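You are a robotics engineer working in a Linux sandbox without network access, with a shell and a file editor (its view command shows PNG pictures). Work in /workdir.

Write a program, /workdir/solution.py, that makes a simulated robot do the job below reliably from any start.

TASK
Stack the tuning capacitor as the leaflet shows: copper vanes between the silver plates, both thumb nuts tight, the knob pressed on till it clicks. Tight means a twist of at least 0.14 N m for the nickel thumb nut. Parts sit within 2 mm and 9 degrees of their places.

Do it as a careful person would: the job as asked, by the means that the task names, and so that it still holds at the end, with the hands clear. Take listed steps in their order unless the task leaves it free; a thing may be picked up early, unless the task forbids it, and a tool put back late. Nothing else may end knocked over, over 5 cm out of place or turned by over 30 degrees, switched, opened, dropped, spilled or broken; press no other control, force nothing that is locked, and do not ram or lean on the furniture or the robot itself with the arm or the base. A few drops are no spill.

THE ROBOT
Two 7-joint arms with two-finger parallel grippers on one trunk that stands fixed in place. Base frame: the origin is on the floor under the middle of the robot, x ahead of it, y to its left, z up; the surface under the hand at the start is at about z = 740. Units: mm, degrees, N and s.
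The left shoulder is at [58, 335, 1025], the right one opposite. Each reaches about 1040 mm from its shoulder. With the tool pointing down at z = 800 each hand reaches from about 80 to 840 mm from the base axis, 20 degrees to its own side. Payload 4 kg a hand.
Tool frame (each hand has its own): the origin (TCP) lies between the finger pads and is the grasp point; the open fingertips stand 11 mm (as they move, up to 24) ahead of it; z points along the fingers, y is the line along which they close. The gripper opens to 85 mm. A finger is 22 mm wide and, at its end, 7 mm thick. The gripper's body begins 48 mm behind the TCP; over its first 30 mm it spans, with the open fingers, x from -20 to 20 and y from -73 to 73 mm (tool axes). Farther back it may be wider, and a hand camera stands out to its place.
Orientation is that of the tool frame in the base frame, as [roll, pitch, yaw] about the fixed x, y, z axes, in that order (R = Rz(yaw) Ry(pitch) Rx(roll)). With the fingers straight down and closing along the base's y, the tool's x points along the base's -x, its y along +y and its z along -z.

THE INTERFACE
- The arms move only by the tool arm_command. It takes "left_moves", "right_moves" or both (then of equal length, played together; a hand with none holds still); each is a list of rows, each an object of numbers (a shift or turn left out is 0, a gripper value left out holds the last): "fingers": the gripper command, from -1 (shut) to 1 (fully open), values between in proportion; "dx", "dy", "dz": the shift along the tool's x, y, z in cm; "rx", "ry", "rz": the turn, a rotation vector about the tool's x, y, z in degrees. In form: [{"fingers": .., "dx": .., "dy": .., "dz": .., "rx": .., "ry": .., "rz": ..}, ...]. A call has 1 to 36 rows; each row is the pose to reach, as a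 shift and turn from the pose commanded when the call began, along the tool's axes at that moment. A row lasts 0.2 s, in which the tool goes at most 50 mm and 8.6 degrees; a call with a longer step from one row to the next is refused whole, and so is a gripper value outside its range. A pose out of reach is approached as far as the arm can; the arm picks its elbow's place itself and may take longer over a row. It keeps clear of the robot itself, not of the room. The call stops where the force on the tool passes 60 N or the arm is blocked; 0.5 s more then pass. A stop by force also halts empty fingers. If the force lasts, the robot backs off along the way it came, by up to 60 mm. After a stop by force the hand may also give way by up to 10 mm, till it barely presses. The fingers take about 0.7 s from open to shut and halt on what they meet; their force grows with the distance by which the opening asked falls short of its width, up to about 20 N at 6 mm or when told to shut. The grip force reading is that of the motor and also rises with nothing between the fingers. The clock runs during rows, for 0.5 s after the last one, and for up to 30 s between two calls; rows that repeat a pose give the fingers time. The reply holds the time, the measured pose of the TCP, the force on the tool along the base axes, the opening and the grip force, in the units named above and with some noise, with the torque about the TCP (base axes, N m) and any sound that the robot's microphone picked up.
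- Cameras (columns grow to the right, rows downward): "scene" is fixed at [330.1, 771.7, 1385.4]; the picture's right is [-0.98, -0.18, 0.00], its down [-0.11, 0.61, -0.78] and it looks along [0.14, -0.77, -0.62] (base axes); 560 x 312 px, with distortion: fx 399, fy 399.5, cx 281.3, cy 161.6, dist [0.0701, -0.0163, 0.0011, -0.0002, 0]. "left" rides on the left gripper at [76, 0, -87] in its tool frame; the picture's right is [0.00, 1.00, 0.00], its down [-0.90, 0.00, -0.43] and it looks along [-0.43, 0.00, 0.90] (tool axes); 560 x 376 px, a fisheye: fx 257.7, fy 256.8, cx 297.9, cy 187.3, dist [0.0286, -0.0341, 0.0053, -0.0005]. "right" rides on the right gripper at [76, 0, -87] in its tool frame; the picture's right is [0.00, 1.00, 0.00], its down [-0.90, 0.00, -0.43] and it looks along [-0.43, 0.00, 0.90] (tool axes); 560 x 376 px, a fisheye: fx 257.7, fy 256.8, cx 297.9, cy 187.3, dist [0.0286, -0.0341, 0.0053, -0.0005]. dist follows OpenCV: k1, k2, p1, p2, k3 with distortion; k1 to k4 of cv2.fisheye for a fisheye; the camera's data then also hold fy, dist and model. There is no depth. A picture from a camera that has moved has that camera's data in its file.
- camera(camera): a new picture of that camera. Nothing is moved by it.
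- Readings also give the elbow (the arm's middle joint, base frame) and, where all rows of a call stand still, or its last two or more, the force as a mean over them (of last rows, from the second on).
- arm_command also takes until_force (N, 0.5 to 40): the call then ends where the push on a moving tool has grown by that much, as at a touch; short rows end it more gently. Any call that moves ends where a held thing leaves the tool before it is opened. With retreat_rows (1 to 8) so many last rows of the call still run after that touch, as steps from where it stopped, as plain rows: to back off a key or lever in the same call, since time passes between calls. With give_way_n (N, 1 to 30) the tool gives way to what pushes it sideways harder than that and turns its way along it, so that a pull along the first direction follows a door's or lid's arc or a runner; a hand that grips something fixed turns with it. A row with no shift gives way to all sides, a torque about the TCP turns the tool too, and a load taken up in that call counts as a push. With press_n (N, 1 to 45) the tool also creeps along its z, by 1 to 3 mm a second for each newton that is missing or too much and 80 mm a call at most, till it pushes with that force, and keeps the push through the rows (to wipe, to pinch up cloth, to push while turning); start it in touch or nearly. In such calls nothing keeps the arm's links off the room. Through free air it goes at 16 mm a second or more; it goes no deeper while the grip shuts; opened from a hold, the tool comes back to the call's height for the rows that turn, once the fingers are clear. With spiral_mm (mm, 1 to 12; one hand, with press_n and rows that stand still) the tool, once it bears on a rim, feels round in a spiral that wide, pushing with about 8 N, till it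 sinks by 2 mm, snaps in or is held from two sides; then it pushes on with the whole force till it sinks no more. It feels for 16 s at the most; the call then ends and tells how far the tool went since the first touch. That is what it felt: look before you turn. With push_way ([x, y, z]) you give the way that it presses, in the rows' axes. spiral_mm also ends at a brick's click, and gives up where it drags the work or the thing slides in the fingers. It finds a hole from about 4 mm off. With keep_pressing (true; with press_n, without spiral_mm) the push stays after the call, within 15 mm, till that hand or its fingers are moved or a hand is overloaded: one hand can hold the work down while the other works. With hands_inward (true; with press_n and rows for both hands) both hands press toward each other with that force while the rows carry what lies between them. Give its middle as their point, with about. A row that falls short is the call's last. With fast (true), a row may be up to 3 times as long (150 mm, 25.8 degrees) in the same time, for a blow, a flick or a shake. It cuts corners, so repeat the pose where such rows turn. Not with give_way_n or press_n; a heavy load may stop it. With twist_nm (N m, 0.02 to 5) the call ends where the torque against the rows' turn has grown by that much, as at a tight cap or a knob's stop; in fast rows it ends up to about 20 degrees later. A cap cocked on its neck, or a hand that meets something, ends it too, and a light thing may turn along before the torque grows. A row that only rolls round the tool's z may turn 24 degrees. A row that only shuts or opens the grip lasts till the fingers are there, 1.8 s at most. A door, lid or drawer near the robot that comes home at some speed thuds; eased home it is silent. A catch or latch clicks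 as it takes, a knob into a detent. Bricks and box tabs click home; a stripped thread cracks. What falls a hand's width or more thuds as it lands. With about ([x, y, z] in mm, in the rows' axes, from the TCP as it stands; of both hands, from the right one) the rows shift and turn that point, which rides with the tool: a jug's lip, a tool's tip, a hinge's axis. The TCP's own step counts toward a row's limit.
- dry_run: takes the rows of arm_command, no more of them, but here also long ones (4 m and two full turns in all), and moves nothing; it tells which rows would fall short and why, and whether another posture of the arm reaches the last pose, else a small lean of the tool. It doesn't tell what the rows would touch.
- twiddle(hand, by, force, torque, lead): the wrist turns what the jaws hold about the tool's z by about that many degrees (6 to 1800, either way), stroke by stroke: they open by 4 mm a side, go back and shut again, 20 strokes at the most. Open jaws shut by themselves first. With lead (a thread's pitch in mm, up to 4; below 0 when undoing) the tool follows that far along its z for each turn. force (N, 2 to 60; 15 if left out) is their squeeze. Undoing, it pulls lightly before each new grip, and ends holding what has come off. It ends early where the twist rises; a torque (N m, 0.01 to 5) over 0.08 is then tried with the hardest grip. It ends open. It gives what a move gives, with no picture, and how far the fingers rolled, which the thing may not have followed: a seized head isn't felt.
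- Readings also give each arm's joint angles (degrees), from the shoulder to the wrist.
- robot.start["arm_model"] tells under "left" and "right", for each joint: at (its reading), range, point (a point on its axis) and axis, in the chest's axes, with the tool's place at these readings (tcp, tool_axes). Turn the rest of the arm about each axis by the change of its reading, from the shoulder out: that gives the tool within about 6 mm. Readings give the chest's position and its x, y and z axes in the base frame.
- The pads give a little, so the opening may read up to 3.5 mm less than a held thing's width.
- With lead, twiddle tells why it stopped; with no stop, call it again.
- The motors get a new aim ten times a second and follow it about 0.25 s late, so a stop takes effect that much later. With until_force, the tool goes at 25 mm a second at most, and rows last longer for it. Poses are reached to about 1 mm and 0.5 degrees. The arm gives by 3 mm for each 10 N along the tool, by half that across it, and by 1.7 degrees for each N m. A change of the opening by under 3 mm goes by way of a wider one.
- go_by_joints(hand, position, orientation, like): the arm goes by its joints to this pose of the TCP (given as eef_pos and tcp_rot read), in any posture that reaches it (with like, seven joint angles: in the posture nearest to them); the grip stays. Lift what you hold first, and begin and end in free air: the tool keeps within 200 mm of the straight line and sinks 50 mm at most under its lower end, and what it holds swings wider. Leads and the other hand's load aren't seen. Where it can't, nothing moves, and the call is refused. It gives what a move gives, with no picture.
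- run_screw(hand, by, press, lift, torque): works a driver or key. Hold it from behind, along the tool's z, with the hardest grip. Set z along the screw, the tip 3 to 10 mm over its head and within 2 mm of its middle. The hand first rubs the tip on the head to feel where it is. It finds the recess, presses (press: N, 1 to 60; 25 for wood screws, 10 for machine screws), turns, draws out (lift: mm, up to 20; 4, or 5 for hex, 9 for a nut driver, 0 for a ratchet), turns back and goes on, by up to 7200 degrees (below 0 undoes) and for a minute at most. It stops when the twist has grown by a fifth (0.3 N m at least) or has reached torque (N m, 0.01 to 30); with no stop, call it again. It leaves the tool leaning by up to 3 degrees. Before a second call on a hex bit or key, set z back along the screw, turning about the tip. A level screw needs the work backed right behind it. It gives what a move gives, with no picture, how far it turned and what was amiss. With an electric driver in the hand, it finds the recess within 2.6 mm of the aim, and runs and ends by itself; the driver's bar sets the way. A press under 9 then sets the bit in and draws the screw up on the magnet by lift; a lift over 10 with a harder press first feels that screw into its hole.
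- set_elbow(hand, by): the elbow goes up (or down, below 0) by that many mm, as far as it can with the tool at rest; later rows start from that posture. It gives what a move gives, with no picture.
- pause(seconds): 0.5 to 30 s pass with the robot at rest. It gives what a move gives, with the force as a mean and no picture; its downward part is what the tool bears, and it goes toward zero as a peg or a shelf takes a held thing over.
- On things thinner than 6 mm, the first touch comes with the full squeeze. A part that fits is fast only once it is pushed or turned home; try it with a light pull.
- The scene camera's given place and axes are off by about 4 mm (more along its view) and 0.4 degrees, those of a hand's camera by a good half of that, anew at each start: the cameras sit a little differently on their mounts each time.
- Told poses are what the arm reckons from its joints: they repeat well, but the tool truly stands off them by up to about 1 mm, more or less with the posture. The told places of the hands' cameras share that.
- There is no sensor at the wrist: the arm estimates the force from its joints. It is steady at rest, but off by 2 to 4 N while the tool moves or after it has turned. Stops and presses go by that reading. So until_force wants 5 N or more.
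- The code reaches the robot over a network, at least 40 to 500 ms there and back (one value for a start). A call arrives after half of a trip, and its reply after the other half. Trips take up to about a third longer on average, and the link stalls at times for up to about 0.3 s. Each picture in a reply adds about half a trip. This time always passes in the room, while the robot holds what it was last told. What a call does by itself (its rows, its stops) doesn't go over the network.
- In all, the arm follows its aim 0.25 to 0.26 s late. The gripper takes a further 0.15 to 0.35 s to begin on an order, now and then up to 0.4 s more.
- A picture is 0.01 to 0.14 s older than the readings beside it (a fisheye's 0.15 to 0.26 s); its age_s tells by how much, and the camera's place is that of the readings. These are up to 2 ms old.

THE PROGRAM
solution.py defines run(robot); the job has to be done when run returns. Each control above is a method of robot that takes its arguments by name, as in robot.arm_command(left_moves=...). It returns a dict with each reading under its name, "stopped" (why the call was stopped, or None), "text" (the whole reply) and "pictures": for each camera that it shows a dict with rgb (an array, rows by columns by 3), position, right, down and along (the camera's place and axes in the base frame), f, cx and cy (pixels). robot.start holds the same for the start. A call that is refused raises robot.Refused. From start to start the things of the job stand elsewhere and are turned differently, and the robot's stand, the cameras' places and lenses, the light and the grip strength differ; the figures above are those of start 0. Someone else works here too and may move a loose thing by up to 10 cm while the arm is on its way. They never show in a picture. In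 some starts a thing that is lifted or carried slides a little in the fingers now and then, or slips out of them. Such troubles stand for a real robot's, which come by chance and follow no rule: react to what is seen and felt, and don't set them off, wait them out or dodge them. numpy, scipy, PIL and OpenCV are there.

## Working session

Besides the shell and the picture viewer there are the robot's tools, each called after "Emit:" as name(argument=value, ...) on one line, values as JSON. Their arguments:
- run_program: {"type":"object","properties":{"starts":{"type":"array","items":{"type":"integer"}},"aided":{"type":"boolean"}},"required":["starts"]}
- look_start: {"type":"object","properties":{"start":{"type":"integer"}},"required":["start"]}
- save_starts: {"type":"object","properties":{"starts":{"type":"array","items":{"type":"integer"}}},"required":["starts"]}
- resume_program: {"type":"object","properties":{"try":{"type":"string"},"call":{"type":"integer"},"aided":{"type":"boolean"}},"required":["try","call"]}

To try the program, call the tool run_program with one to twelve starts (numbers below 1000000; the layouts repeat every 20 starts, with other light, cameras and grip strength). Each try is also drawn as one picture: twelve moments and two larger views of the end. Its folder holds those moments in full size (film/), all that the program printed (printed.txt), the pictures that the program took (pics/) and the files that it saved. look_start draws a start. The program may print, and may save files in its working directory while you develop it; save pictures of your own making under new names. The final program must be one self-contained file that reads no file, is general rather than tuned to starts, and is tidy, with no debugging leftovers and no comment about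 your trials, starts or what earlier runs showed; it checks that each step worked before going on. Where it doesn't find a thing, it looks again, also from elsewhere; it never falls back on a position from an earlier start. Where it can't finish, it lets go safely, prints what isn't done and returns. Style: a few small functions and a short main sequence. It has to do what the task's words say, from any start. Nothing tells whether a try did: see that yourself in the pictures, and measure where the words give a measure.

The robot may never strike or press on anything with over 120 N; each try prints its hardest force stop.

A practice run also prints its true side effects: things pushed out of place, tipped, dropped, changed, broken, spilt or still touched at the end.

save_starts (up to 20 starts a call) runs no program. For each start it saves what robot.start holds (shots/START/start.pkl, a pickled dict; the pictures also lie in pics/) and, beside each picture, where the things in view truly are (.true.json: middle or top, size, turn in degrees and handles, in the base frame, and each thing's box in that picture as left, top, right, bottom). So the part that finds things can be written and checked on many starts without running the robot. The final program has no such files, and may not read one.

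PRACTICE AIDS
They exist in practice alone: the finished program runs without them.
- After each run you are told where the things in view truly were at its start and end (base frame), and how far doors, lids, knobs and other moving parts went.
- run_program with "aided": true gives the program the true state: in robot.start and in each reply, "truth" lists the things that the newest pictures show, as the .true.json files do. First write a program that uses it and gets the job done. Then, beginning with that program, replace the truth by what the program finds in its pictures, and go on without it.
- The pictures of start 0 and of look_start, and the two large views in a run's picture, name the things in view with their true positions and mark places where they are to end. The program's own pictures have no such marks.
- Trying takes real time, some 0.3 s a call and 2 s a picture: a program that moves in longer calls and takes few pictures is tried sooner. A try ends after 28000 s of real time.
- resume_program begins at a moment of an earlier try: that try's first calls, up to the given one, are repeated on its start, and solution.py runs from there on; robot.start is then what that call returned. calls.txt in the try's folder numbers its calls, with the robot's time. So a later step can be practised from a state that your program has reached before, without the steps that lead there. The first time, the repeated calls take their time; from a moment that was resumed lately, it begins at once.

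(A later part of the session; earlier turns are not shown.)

View /workdir/runs/002_start18/pics/000_left.png

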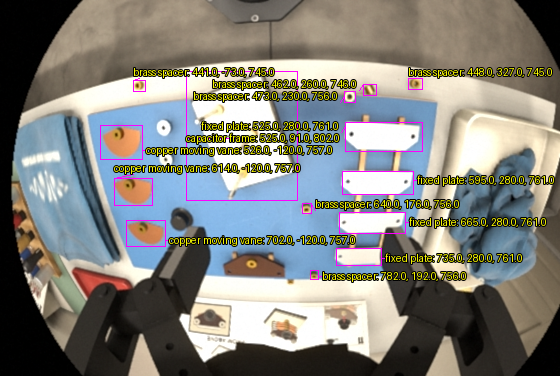

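```bash
cd /workdir; cat > lib0.py <<'EOF'
import numpy as np, cv2
from scipy.spatial.transform import Rotation as Rot

def rays(pic, uv):
    uv=np.asarray(uv,float).reshape(-1,1,2)
    K=np.array([[pic['f'],0,pic['cx']],[0,pic['fy'],pic['cy']],[0,0,1]])
    if pic['model']=='fisheye':
        n=cv2.fisheye.undistortPoints(uv,K,np.array(pic['dist'],float))
    else:
        n=cv2.undistortPoints(uv,K,np.array(pic['dist'],float))
    n=n.reshape(-1,2)
    d=n[:,:1]*np.array(pic['right'])+n[:,1:]*np.array(pic['down'])+np.array(pic['along'])
    return d/np.linalg.norm(d,axis=1,keepdims=True)
def onz(pic,uv,z):
    d=rays(pic,uv); p=np.array(pic['position'])
    return p+d*((z-p[2])/d[:,2:3])
def tri(obs):
    A=np.zeros((3,3));b=np.zeros(3)
    for pic,uv in obs:
        d=rays(pic,uv)[0];M=np.eye(3)-np.outer(d,d);A+=M;b+=M@np.array(pic['position'])
    return np.linalg.solve(A,b)
EOF
python3 -c "
from lib0 import *
import pickle
P=pickle.load(open('shots/0/start.pkl','rb'))['pictures']
print(onz(P['left'],np.array([[1105,728],[393,628]])/3,742))
print(onz(P['scene'],np.array([[425,787],[688,432]])/3,742))
a,b=onz(P['left'],np.array([[1105,728],[393,628]])/3,742)
for z in [900,950,1000]: print(onz(P['scene'],np.array([[75,415],[493,130]])/3,z))
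print(onz(P['left'],np.array([[253,585],[1175,595]])/3,751))
print(onz(P['scene'],np.array([[540,835],[1075,915],[1090,390],[750,360]])/3,751))
print(onz(P['scene'],np.array([[1150,900],[1137,260]])/3,740))
"

```

```text
[[697.61917887 342.99780373 742.        ]
 [633.24573338 -86.96257851 742.        ]]
[[687.97224617 332.10022615 742.        ]
 [631.61967688 -79.12698811 742.        ]]
[[ 974.63876317  187.10795776  900.        ]
 [ 901.41927393 -344.06941118  900.        ]]
[[ 908.24622473  247.32551465  950.        ]
 [ 842.56891609 -229.13642692  950.        ]]
[[ 841.85368629  307.54307153 1000.        ]
 [ 783.71855825 -114.20344266 1000.        ]]
[[ 600.30722542 -196.90549729  751.        ]
 [ 604.51131606  366.51748278  751.        ]]
[[ 596.98909964  359.99737509  751.        ]
 [ 269.53573566  355.50212756  751.        ]
 [ 272.1177988  -201.27743185  751.        ]
 [ 601.42415478 -194.65728529  751.        ]]
[[ 224.78529807  329.75541863  740.        ]
 [ 225.54062668 -493.33110976  740.        ]]
```

```bash
cd /workdir; cat > base0.py <<'EOF'
import numpy as np, cv2, pickle
from scipy.spatial.transform import Rotation as Rot

def down(yaw=0.0, pitch=0.0):
    return Rot.from_euler('z',yaw,degrees=True)*Rot.from_euler('y',180+pitch,degrees=True)

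class Arm:
    def __init__(s, robot, side):
        s.r=robot; s.side=side; s.take(robot.start); s.grip=1.0
    def take(s,rep):
        s.rep=rep
        s.p=np.array(rep[s.side+'_eef_pos'],float); s.R=Rot.from_euler('xyz',rep[s.side+'_tcp_rot'],degrees=True)
    def rows(s,p,R,step=40,ang=8):
        d=s.R.inv().apply(np.array(p,float)-s.p); rv=(s.R.inv()*R).as_rotvec(degrees=True)
        n=int(max(1,np.ceil(np.linalg.norm(d)/step),np.ceil(np.linalg.norm(rv)/ang)))
        return [dict(zip(['dx','dy','dz','rx','ry','rz'],map(float,np.r_[d/10,rv]*(i+1)/n))) for i in range(n)]
    def go(s,p,R=None,fingers=None,step=40,**kw):
        rows=s.rows(p,s.R if R is None else R,step)
        if fingers is not None:
            for r in rows: r['fingers']=fingers
        rep=s.r.arm_command(**{s.side+'_moves':rows},**kw); s.take(rep)
        print(s.side,'go',np.round(p,1),'->',s.p,rep[s.side+'_tcp_rot'],rep['stopped'],rep[s.side+'_joint angles'],rep[s.side+'_ft_force'],list(rep.get('pictures',{})))
        return rep
    def look(s,name=None):
        pic=s.r.camera(camera=s.side)['pictures'][s.side]
        if name:
            pic=dict(pic); pic['tcp']=s.p.copy(); pic['R']=s.R.as_matrix()
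            pickle.dump(pic,open(name+'.pkl','wb'))
        return pic
EOF
cat base0.py > solution.py; cat >> solution.py <<'EOF'

def run(robot):
    L=Arm(robot,'left'); Rr=Arm(robot,'right')
    Rr.go([400,-420,1050],down())
    b0=np.array([690,335,742.]); b1=np.array([632,-82,742.]); t0=np.array([842,310,1000.])
    u=(b1-b0)/np.linalg.norm(b1-b0); v=t0-b0; v-=u*(u@v); v/=np.linalg.norm(v); n=np.cross(u,v)
    if n[0]>0: n=-n
    z=-n; x=-v; y=np.cross(z,x); R=Rot.from_matrix(np.c_[x,y,z])
    k=0
    L.go([500,250,1050],R)
    for vv in [215,130]:
        for uu in ([70,160,250,340] if vv==215 else [340,250,160,70]):
            cam=b0+u*uu+v*(vv-30)+n*150
            rep=L.go(cam-R.apply([76,0,-87]),R)
            if k==0: print(rep['text'], rep.keys())
            L.look(f'leaf{k}'); k+=1
    L.go([500,200,1000],R)
    R2=down(0,-25)
    L.go([500,200,1000],R2)
    for uu in [70,210,340]:
        cam=b0+u*uu+v*45+np.array([-120,0,130])
        L.go(cam-R2.apply([76,0,-87]),R2)
        L.look(f'leaf{k}'); k+=1
    L.go([500,100,950],down())
    for i,p in enumerate([[500,85,880],[520,20,880],[520,150,880],[590,85,810],[520,-30,810],[440,-120,800],[400,-30,800],[440,280,810],[380,110,800]]):
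        L.go([L.p[0],L.p[1],900],down()); L.go([p[0],p[1],900],down()); L.go(p,down()); L.look(f'part{i}')
    L.go([L.p[0],L.p[1],950],down())
EOF
```

```text
(no output)
```

Emit:
run_program(starts=[0])

```text
start 0: the program ran to its end; ended at 88 s after 64 calls; force stops 0; side effects: none; picture: runs/003_start0/film.png
truly, at the start (base frame, mm): capacitor frame middle [456.0, 85.0, 802.0], turned -90.0 degrees; fixed plate middle [325.0, 280.0, 761.0], turned -90.0 degrees; brass spacer middle [512.0, 202.0, 756.0], turned -178.0 degrees; brass spacer middle [287.0, 88.0, 756.0], turned 138.0 degrees; copper moving vane middle [326.0, -120.0, 757.0], turned -90.0 degrees; fixed plate middle [395.0, 280.0, 761.0], turned -90.0 degrees; brass spacer middle [259.0, 43.0, 745.0], turned 17.0 degrees; brass spacer middle [276.0, -106.0, 756.0], turned -81.0 degrees; copper moving vane middle [414.0, -120.0, 757.0], turned -90.0 degrees; fixed plate middle [465.0, 280.0, 761.0], turned -90.0 degrees; brass spacer middle [242.0, 296.0, 745.0], turned -60.0 degrees; brass spacer middle [342.0, 106.0, 756.0], turned 83.0 degrees; copper moving vane middle [502.0, -120.0, 757.0], turned -90.0 degrees; fixed plate middle [535.0, 280.0, 761.0], turned -90.0 degrees; brass spacer middle [276.0, 218.0, 756.0], turned 110.0 degrees; brass spacer middle [339.0, 199.0, 756.0], turned 153.0 degrees
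truly, at the end (base frame, mm): capacitor frame middle [456.0, 85.0, 802.0], turned -90.0 degrees; fixed plate middle [325.0, 280.0, 761.0], turned -90.0 degrees; brass spacer middle [512.0, 202.0, 756.0], turned -178.0 degrees; brass spacer middle [287.0, 88.0, 756.0], turned 138.0 degrees; copper moving vane middle [326.0, -120.0, 757.0], turned -90.0 degrees; fixed plate middle [395.0, 280.0, 761.0], turned -90.0 degrees; brass spacer middle [259.0, 43.0, 745.0], turned 17.0 degrees; brass spacer middle [276.0, -106.0, 756.0], turned -81.0 degrees; copper moving vane middle [414.0, -120.0, 757.0], turned -90.0 degrees; fixed plate middle [465.0, 280.0, 761.0], turned -90.0 degrees; brass spacer middle [242.0, 296.0, 745.0], turned -60.0 degrees; brass spacer middle [342.0, 106.0, 756.0], turned 83.0 degrees; copper moving vane middle [502.0, -120.0, 757.0], turned -90.0 degrees; fixed plate middle [535.0, 280.0, 761.0], turned -90.0 degrees; brass spacer middle [276.0, 218.0, 756.0], turned 110.0 degrees; brass spacer middle [339.0, 199.0, 756.0], turned 153.0 degrees
167.8] [-1.5, 1.1, 1.3] []
left go [590  85 810] -> [590.1  85.1 809.3] [-179.7, -0.1, -179.7] None [-148.0, -51.3, -160.9, 73.4, -17.8, 58.2, 169.6] [-2.6, 0.1, 0.7] []
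left go [590.1  85.1 900. ] -> [589.9  83.7 899.1] [179.9, 0.1, 179.7] None [-147.3, -45.2, -159.4, 67.6, -15.3, 69.6, 167.8] [-1.1, 0.1, -0.6] []
left go [520 -30 900] -> [520.4 -29.7 899.6] [179.7, 0.2, -179.6] None [-133.8, -45.4, -158.7, 67.4, -15.6, 69.9, 154.2] [-1.3, 0.4, -0.4] []
left go [520 -30 810] -> [519.  -30.6 811.5] [-179.9, -0.3, 179.8] None [-134.4, -51.3, -160.4, 73.0, -18.1, 58.9, 156.8] [-1.1, 0.0, 0.8] []
left go [519.  -30.6 900. ] -> [519.4 -30.6 899.3] [-179.8, -0.1, 179.8] None [-134.3, -45.2, -159.5, 67.7, -15.7, 69.6, 154.8] [-0.2, -0.7, 0.9] []
left go [ 440 -120  900] -> [ 439.9 -120.3  898.8] [179.7, 0.3, -179.7] None [-119.7, -46.8, -153.6, 66.0, -19.6, 71.4, 144.7] [-1.8, -0.1, 0.1] []
left go [ 440 -120  800] -> [ 440.2 -120.2  801.4] [-179.9, 0.2, 179.8] None [-119.8, -53.4, -154.4, 72.4, -23.8, 59.2, 148.6] [-1.1, 1.6, 2.3] []
left go [ 440.2 -120.2  900. ] -> [ 440.1 -119.7  900. ] [-179.7, -0.3, 179.8] None [-120.3, -46.6, -153.8, 66.1, -20.2, 71.5, 145.8] [-1.1, 0.4, -0.8] []
left go [400 -30 900] -> [399.9 -30.1 899.8] [179.8, 0.0, -179.8] None [-118.4, -35.6, -151.4, 88.4, -18.4, 60.8, 151.3] [-0.7, -1.2, 0.2] []
left go [400 -30 800] -> [399.8 -30.1 800.1] [179.9, -0.1, -179.8] None [-120.8, -43.9, -155.1, 94.4, -23.5, 47.1, 155.6] [-0.9, -2.1, 0.9] []
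left go [399.8 -30.1 900. ] -> [399.2 -30.1 900.8] [-179.8, 0.0, 179.7] None [-118.6, -35.3, -151.7, 88.8, -18.4, 60.5, 151.9] [-2.3, 1.3, 0.5] []
left go [440 280 900] -> [438.8 270.  900.4] [179.5, -0.1, -179.5] None [-170.8, -20.7, -175.4, 110.8, -1.5, 48.6, 175.6] [-0.9, -0.6, -0.3] []
left go [440 280 810] -> [440.  275.7 830.6] [178.4, 0.4, -179.5] None [-169.6, -28.3, -173.7, 116.0, -2.4, 35.6, 176.5] [-0.6, -0.3, 1.8] []
left go [440.  275.7 900. ] -> [439.3 273.4 900.2] [179.0, 0.2, -179.5] None [-170.4, -20.7, -174.7, 111.0, -1.1, 48.3, 175.5] [-0.4, 1.5, -0.6] []
left go [380 110 900] -> [379.1 112.5 903.6] [-179.2, 0.0, 179.8] None [-133.9, -21.5, -158.9, 110.2, -10.8, 49.9, 160.8] [-1.7, 0.2, 0.2] []
left go [380 110 800] -> [379.6 110.7 798.7] [-179.7, -0.2, 179.7] None [-137.8, -33.5, -163.8, 116.3, -17.3, 32.5, 166.3] [1.0, -0.8, 0.5] []
left go [379.6 110.7 950. ] -> [379.6 110.  951.1] [-179.8, 0.1, 179.9] None [-132.3, -17.8, -158.2, 105.0, -7.8, 58.6, 157.3] [-1.8, -0.4, -0.2] []
```

```bash
cd /workdir; ls runs/003_start0 runs/003_start0/pics; head -c 5000 runs/003_start0/printed.txt; cat runs/003_start0/calls.txt | head -20
```

```text
runs/003_start0:
calls.txt
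film
film.png
leaf0.pkl
leaf1.pkl
leaf10.pkl
leaf2.pkl
leaf3.pkl
leaf4.pkl
leaf5.pkl
leaf6.pkl
leaf7.pkl
leaf8.pkl
leaf9.pkl
part0.pkl
part1.pkl
part2.pkl
part3.pkl
part4.pkl
part5.pkl
part6.pkl
part7.pkl
part8.pkl
pics
printed.txt
solution.py

runs/003_start0/pics:
000_left.json
000_left.png
000_right.json
000_right.png
000_scene.json
000_scene.png
005_left.json
005_left.png
007_left.json
007_left.png
009_left.json
009_left.png
012_left.json
012_left.png
014_left.json
014_left.png
016_left.json
016_left.png
019_left.json
019_left.png
021_left.json
021_left.png
026_left.json
026_left.png
029_left.json
029_left.png
031_left.json
031_left.png
037_left.json
037_left.png
042_left.json
042_left.png
047_left.json
047_left.png
052_left.json
052_left.png
057_left.json
057_left.png
062_left.json
062_left.png
067_left.json
067_left.png
072_left.json
072_left.png
077_left.json
077_left.png
right go [ 400 -420 1050] -> [ 398.9 -420.4 1050.1] [179.8, 0.1, -179.9] None [-71.7, 19.6, -74.7, 97.4, 19.1, 77.8, 173.8] [0.7, 0.3, 0.3] []
left go [ 500  250 1050] -> [ 500.8  249.7 1050. ] [-179.9, 59.3, 172.1] None [-44.3, -3.7, -53.2, 141.0, 2.3, -18.1, 174.8] [0.4, -0.4, 0.4] []
left go [759.3 254.7 998.4] -> [758.8 256.  997.7] [-179.8, 59.2, 172.3] None [-149.8, -37.7, -137.1, 103.8, 53.8, -30.1, 114.6] [-1.1, -0.8, 0.3] []
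t: 8.7
left_eef_pos: [758.8, 256.0, 997.7]
left_tcp_rot: [-179.8, 59.2, 172.3]
left_ft_force: [-1.1, -0.8, 0.3]
left_moment: [0.27, 0.28, 0.17]
left_width: 85.1
left_finger_force: 0.0
left_joint angles: [-149.8, -37.7, -137.1, 103.8, 53.8, -30.1, 114.6]
left_elbow: [277.1, 185.0, 1355.0]
right_eef_pos: [399.3, -420.2, 1049.9]
right_tcp_rot: [179.9, 0.0, -180.0]
right_ft_force: [0.6, -0.8, -1.0]
right_moment: [0.13, 0.07, 0.0]
right_width: 85.1
right_finger_force: 0.1
right_joint angles: [-71.2, 19.6, -74.4, 97.3, 19.2, 77.9, 173.6]
right_elbow: [94.1, -461.0, 1423.0]
left joints allow a turn about the tool's z of: [170.0, -330.0]
chest position: [-0.0, -0.1, 1024.9]
chest axes: [[1.0, 0.0, 0.0], [0.0, 1.0, 0.0], [0.0, 0.0, 1.0]] dict_keys(['stopped', 'text', 't', 'left_eef_pos', 'left_tcp_rot', 'left_ft_force', 'left_moment', 'left_width', 'left_finger_force', 'left_joint angles', 'left_elbow', 'right_eef_pos', 'right_tcp_rot', 'right_ft_force', 'right_moment', 'right_width', 'right_finger_force', 'right_joint angles', 'right_elbow', "left joints allow a turn about the tool's z of", 'chest position', 'chest axes', 'pictures'])
left go [746.9 165.5 998.4] -> [746.6 165.6 998.6] [-179.9, 59.3, 172.2] None [-137.1, -38.7, -135.3, 102.7, 45.8, -21.3, 114.6] [-0.8, -1.7, 1.1] []
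left go [734.5  76.4 998.4] -> [734.3  76.3 997.8] [179.4, 59.1, 171.4] None [-126.4, -41.5, -134.2, 98.1, 42.3, -11.8, 110.2] [-3.4, -0.1, -0.1] []
left go [722.1 -12.7 998.4] -> [722.4 -13.7 998.8] [179.7, 59.1, 172.0] None [-120.1, -44.4, -137.5, 89.8, 41.0, 0.3, 105.6] [-1.4, 0.3, 0.1] []
left go [678.9  -6.7 925.4] -> [679.   -7.1 926.1] [-179.2, 59.0, 172.9] None [-109.2, -54.7, -123.7, 100.8, 29.4, -13.7, 104.2] [-1.5, 0.0, 0.0] []
left go [691.3  82.4 925.4] -> [691.   82.1 925.2] [-179.8, 59.4, 172.0] None [-116.4, -53.4, -120.8, 109.4, 30.5, -28.1, 109.7] [0.6, 0.9, 0.7] []
left go [703.7 171.6 925.4] -> [703.5 171.5 926. ] [-179.7, 59.0, 172.2] None [-126.8, -52.0, -119.4, 113.8, 36.6, -39.8, 111.9] [-1.4, -1.3, 0.3] []
left go [716.1 260.7 925.4] -> [716.2 260.9 925.4] [179.8, 58.9, 172.1] None [-139.2, -52.0, -118.8, 114.7, 42.4, -50.2, 114.6] [-0.9, -0.5, 1.1] []
left go [ 500  200 1000] -> [499.4 200.1 998.4] [179.4, 59.4, 171.6] None [-93.5, -28.4, -95.1, 144.3, 32.2, -35.9, 130.6] [-0.9, -0.4, 0.6] []
left go [ 500  200 1000] -> [ 500.5  199.3 1001. ] [179.9, 25.1, -180.0] None [-139.7, -9.9, -155.2, 111.1, 5.1, 35.9, 159.8] [-0.1, 2.1, -0.2] []
left go [688.8 262.5 863.9] -> [687.4 262.7 862.6] [179.9, 25.2, -179.9] None [-172.0, -39.1, -175.2, 92.5, -1.9, 23.4, 176.5] [-1.0, 1.0, -1.0] []
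left go [669.6 123.8 863.9] -> [669.8 124.4 864.9] [-180.0, 24.7, 179.7] None [-151.6, -41.6, -166.6, 87.2, -1.5, 28.6, 161.3] [-0.7, 0.5, 0.0] []
left go [651.7  -4.9 863.9] -> [651.8  -4.6 863.5] [179.8, 25.0, -179.8] None [-136.6, -47.7, -161.5, 75.7, 0.1, 37.0, 146.5] [-1.0, 0.5, -1.5] []
left go [500 100 950] -> [501.4 100.3 950.3] [-179.8, 0.1, 179.6] None [-141.8, -31.3, -158.1, 83.9, -12.3, 67.0, 166.0] [0.1, 0.3, 0.0] []
left go [501.4 100.3 900. ] -> [501.4  99.7 899.6] [-179.8, 0.1, -179.9] None [-141.5, -34.7, -157.7, 88.4, -14.7, 59.6, 167.5] [-0.2, 0.6, 0.1] []
left go [500  85 900] -> [499.6  84.9 900.6] [-179.9, 0.1, -179.9] None [-139.8, -35.4, -157.5, 87.1, -14.8, 60.3, 165.8] [-0.4, 1.9, -0.7] []
left go [500  85 880] -> [500.2  85.5 879.9] [179.8, -0.5, -179.8] None [-140.1, -37.3, -157.6, 87.9, -15.7, 58.4, 166.6] [0.3, -0.1, 2.3] []
left go [500.2  85.5 900. ] -> [499.6  85.2 899.9] [-179.8, 0.1, 179.6] None [-140.5, -35.3, -158.5, 87.3, -14.3, 60.0, 165.9] [-0.6, -0.4, 1.7] []
left go [520  20 900] -> [520.1  20.6 899.3] [179.9, 0.0, -179.8] None [-136.8, -41.7, -158.0, 75.1, -15.7, 66.2, 159.8] [-0.5, 1.8, -0.2] []
left go [520  20 880] -> [520.9  19.6 879.9] [179.9, 0.0, -179.8] None [-137.4, -42.9, -159.5, 76.4, -15.3, 63.4, 159.6] [-0.9, 0.1, 0.0] []
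left go [520.9  19.6 900. ] -> [520.8  19.8 900.6] [-180.0, 0.2, 179.7] None [-137.2, -41.5, -158.9, 75.1, -15.0, 66.0, 159.7] [-2.7, 0.5, -1.0] []
left go [520 150 900] -> [519.3 150.4 899.9] [-179.8, 0.2, -179.9] None [-147.1, -34.2, -157.1, 89.5, -14.9, 59.0, 174.1] [-0.8, 0.0, 0.3] []
left go [520 150 880] -> [519.8 149.7 879.4] [-179.9, -0.3, -179.9] None [-147.3, -36.2, -157.2, 90.3, -16.0, 57.1, 174.8] [-0.5, 0.4, 0.6] []
left go [519.8 149.7 900. ] -> [519.8 149.8 901. ] [179.9, 0.1, -179.9] None [-147.5, -34.3, -157.8, 89.0, -14.2, 59.4, 173.3] [-1.5, 0.7, -0.1] []
left go [590  85 900] -> [589.8  85.  899.9] [179.8, 0.0, 11 1.9 s arm_command
2 4.7 s arm_command
3 8.7 s arm_command
4 9.0 s camera
5 11.4 s arm_command
6 11.7 s camera
7 13.4 s arm_command
8 13.7 s camera
9 15.4 s arm_command
10 15.8 s camera
11 18.1 s arm_command
12 18.4 s camera
13 20.0 s arm_command
14 20.3 s camera
15 21.9 s arm_command
16 22.2 s camera
17 23.8 s arm_command
18 24.1 s camera
19 26.3 s arm_command
20 29.2 s arm_command
```

View /workdir/runs/003_start0/film.png

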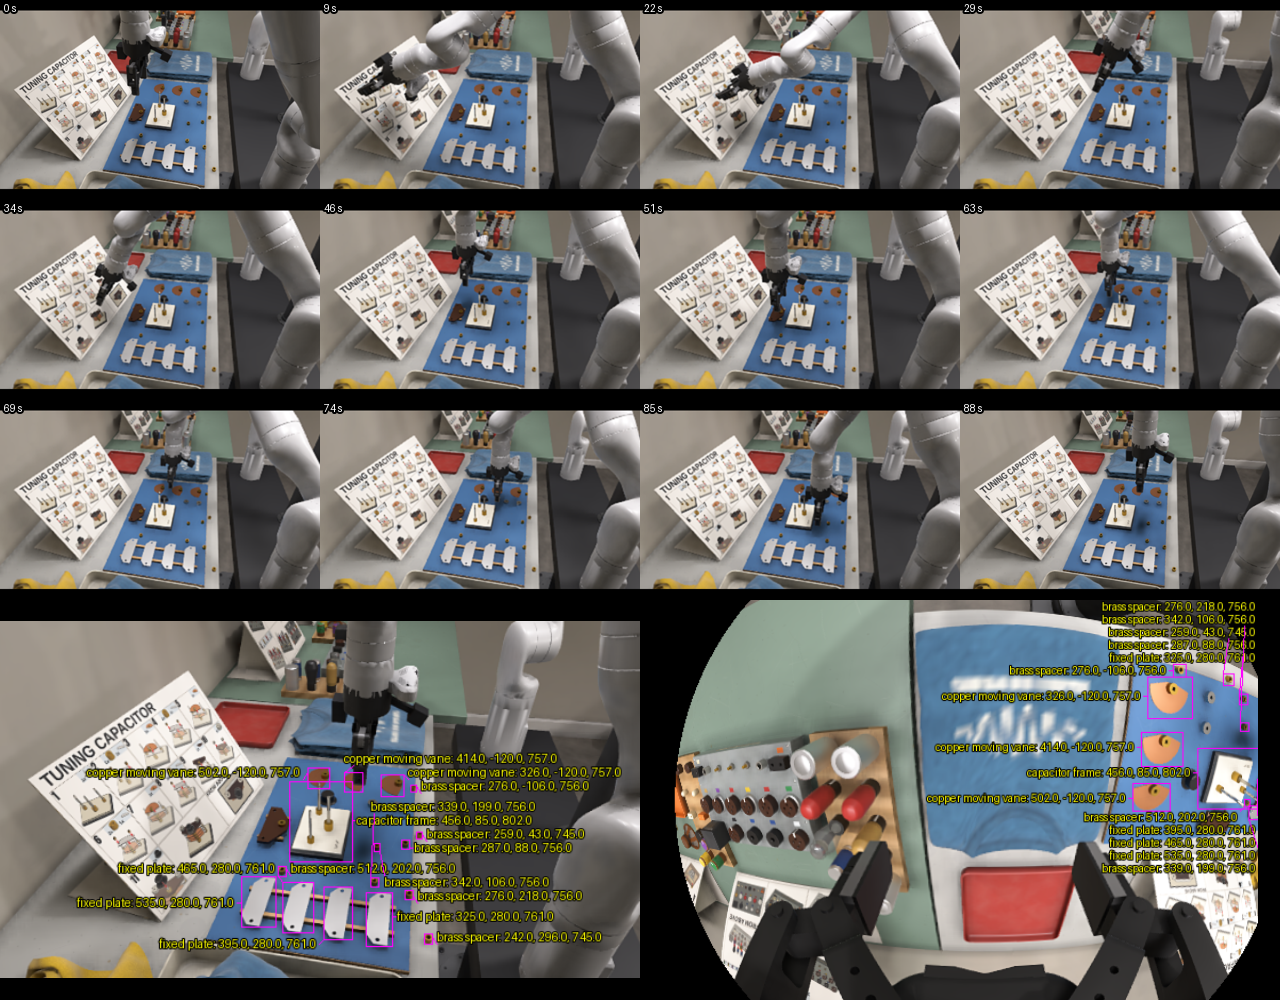

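```bash
cd /workdir; cat >> lib0.py <<'EOF'
def proj(pic,P):
    P=np.asarray(P,float); sh=P.shape[:-1]; d=P.reshape(-1,3)-np.array(pic['position'])
    x=d@np.array(pic['right']);y=d@np.array(pic['down']);z=d@np.array(pic['along'])
    r=np.hypot(x,y)+1e-9; th=np.arctan2(r,z); k=pic['dist']
    if pic['model']=='fisheye':
        t=th*(1+k[0]*th**2+k[1]*th**4+k[2]*th**6+k[3]*th**8)
        return np.c_[pic['cx']+pic['f']*t*x/r,pic['cy']+pic['fy']*t*y/r].reshape(sh+(2,))
    a,b=x/z,y/z;r2=a*a+b*b;s=1+k[0]*r2+k[1]*r2**2+k[4]*r2**3
    return np.c_[pic['cx']+pic['f']*(a*s+2*k[2]*a*b+k[3]*(r2+2*a*a)),pic['cy']+pic['fy']*(b*s+k[2]*(r2+2*b*b)+2*k[3]*a*b)].reshape(sh+(2,))
def warp(pic,o,eu,ev,w,h):
    U,V=np.meshgrid(np.arange(w),np.arange(h))
    m=proj(pic,np.array(o)+U[...,None]*np.array(eu)+V[...,None]*np.array(ev)).astype(np.float32)
    return cv2.remap(pic['rgb'],m[...,0],m[...,1],cv2.INTER_CUBIC)
EOF
python3 -c "
from lib0 import *
import pickle
b0=np.array([690,335,742.]); b1=np.array([632,-82,742.]); t0=np.array([842,310,1000.])
u=(b1-b0)/np.linalg.norm(b1-b0); v=t0-b0; v-=u*(u@v); v/=np.linalg.norm(v)
s=0.25
T=[]
for k,(uu,vv) in enumerate([(70,215),(160,215),(250,215),(340,215),(340,130),(250,130),(160,130),(70,130),(70,50),(210,50),(340,50)]):
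    p=pickle.load(open(f'runs/003_start0/leaf{k}.pkl','rb'))
    T.append(warp(p,b0+u*(uu-80)+v*(vv+65),u*s,-v*s,640,520)[:,:,::-1])
cv2.imwrite('v/l1.png',np.vstack([np.hstack(T[0:2]),np.hstack(T[2:4])]))
cv2.imwrite('v/l2.png',np.vstack([np.hstack([T[7],T[6]]),np.hstack([T[5],T[4]])]))
cv2.imwrite('v/l3.png',np.hstack(T[8:]))
"

```

```text
(no output)
```

View /workdir/v/l1.png

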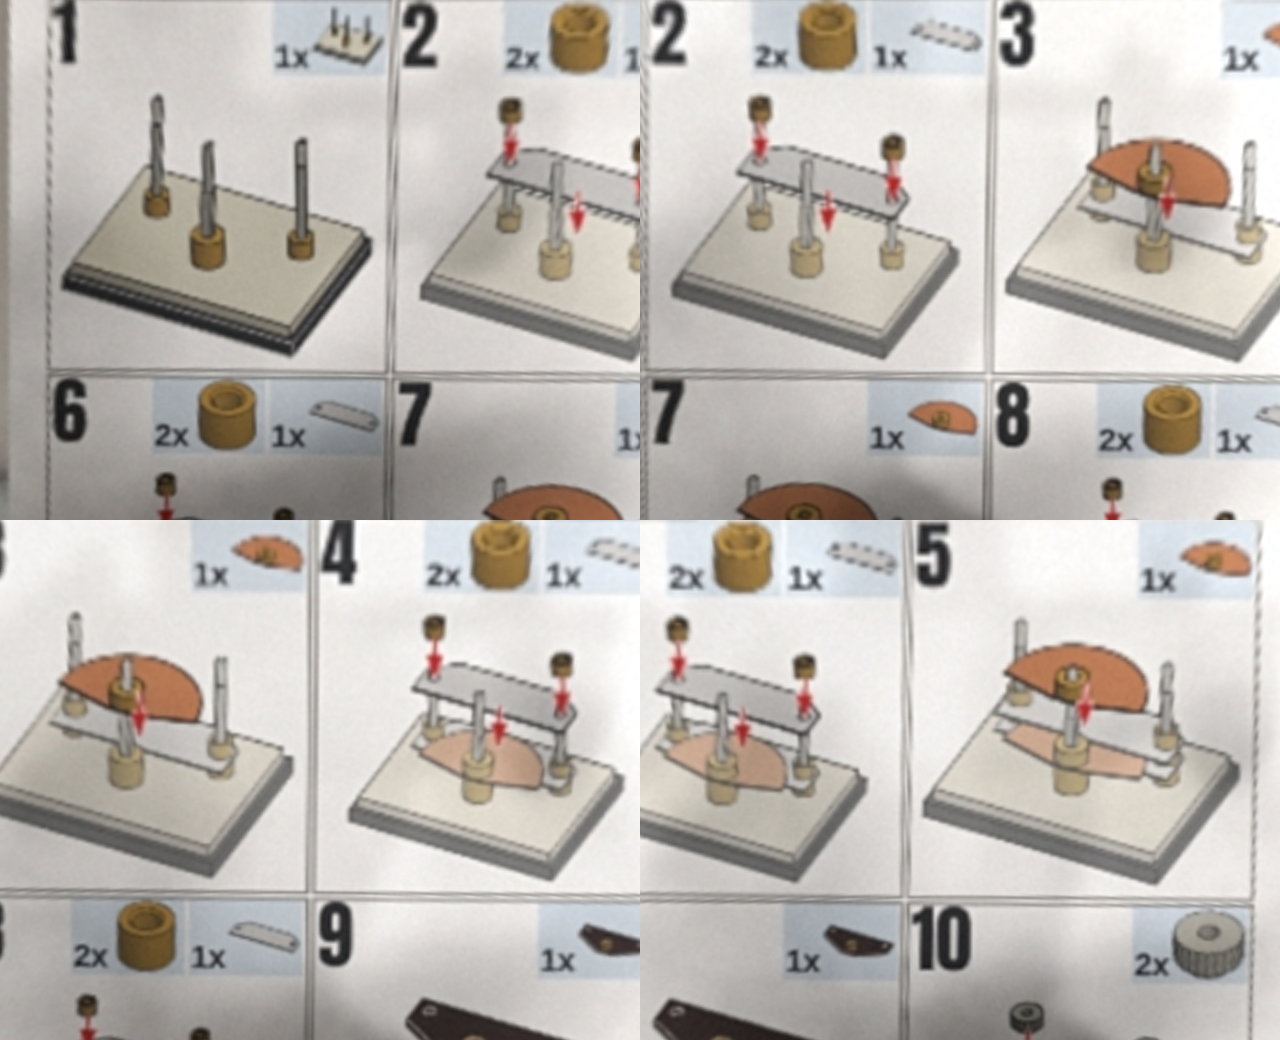

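View /workdir/v/l2.png

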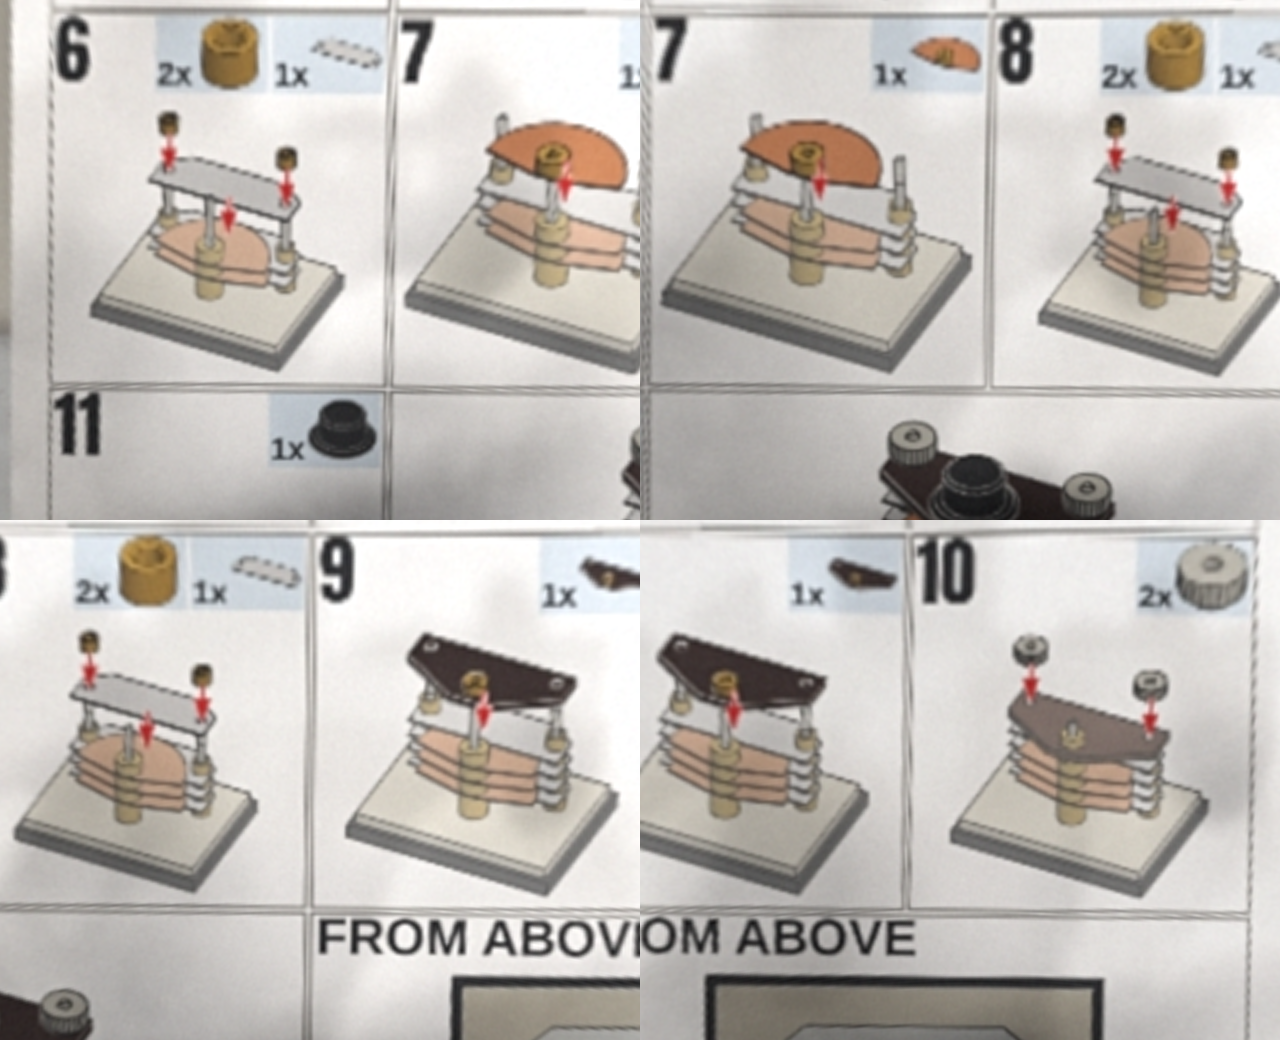

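View /workdir/v/l3.png

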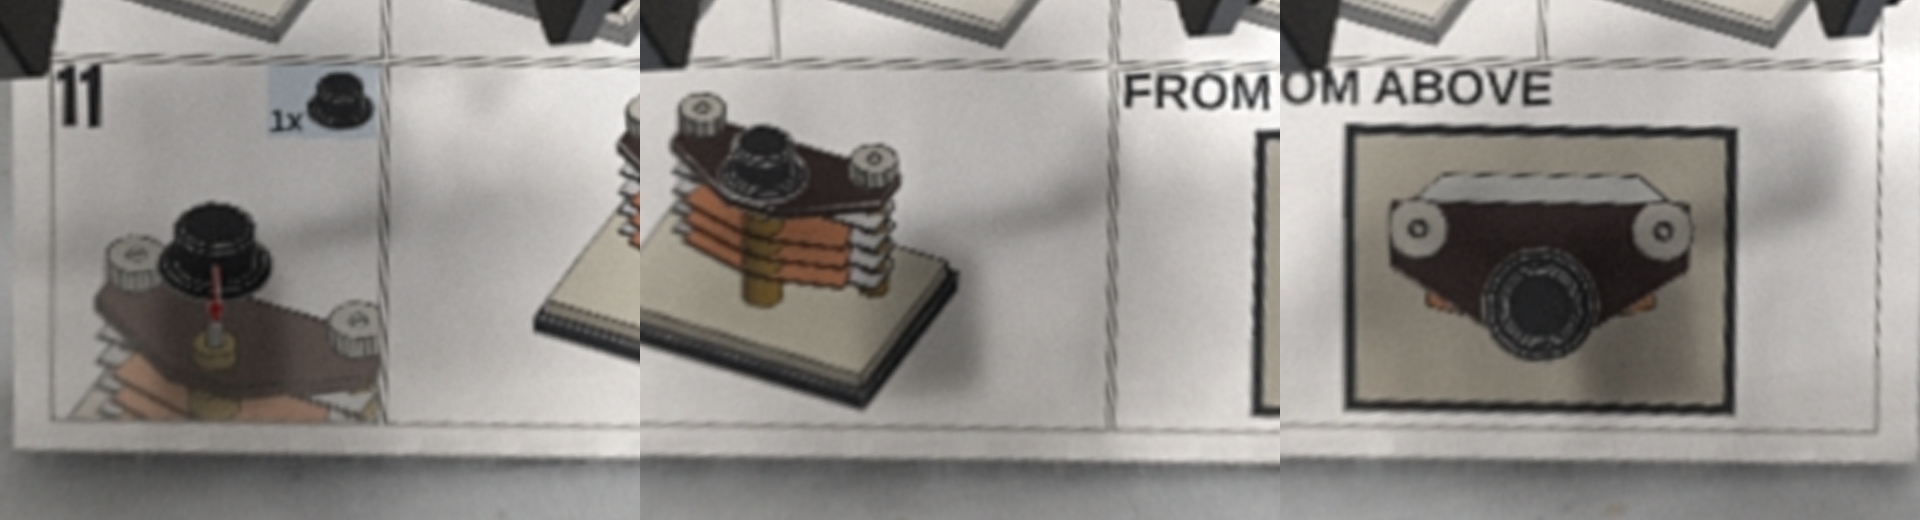

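```bash
cd /workdir; python3 -c "
from lib0 import *
import pickle
T=[cv2.resize(pickle.load(open(f'runs/003_start0/part{k}.pkl','rb'))['rgb'][:290,60:540,::-1],None,fx=2,fy=2,interpolation=cv2.INTER_CUBIC) for k in range(9)]
cv2.imwrite('v/p1.png',np.vstack([np.hstack(T[0:2]),np.hstack(T[2:4])]))
cv2.imwrite('v/p2.png',np.vstack([np.hstack(T[4:6]),np.hstack(T[6:8])]))
"

```

```text
(no output)
```

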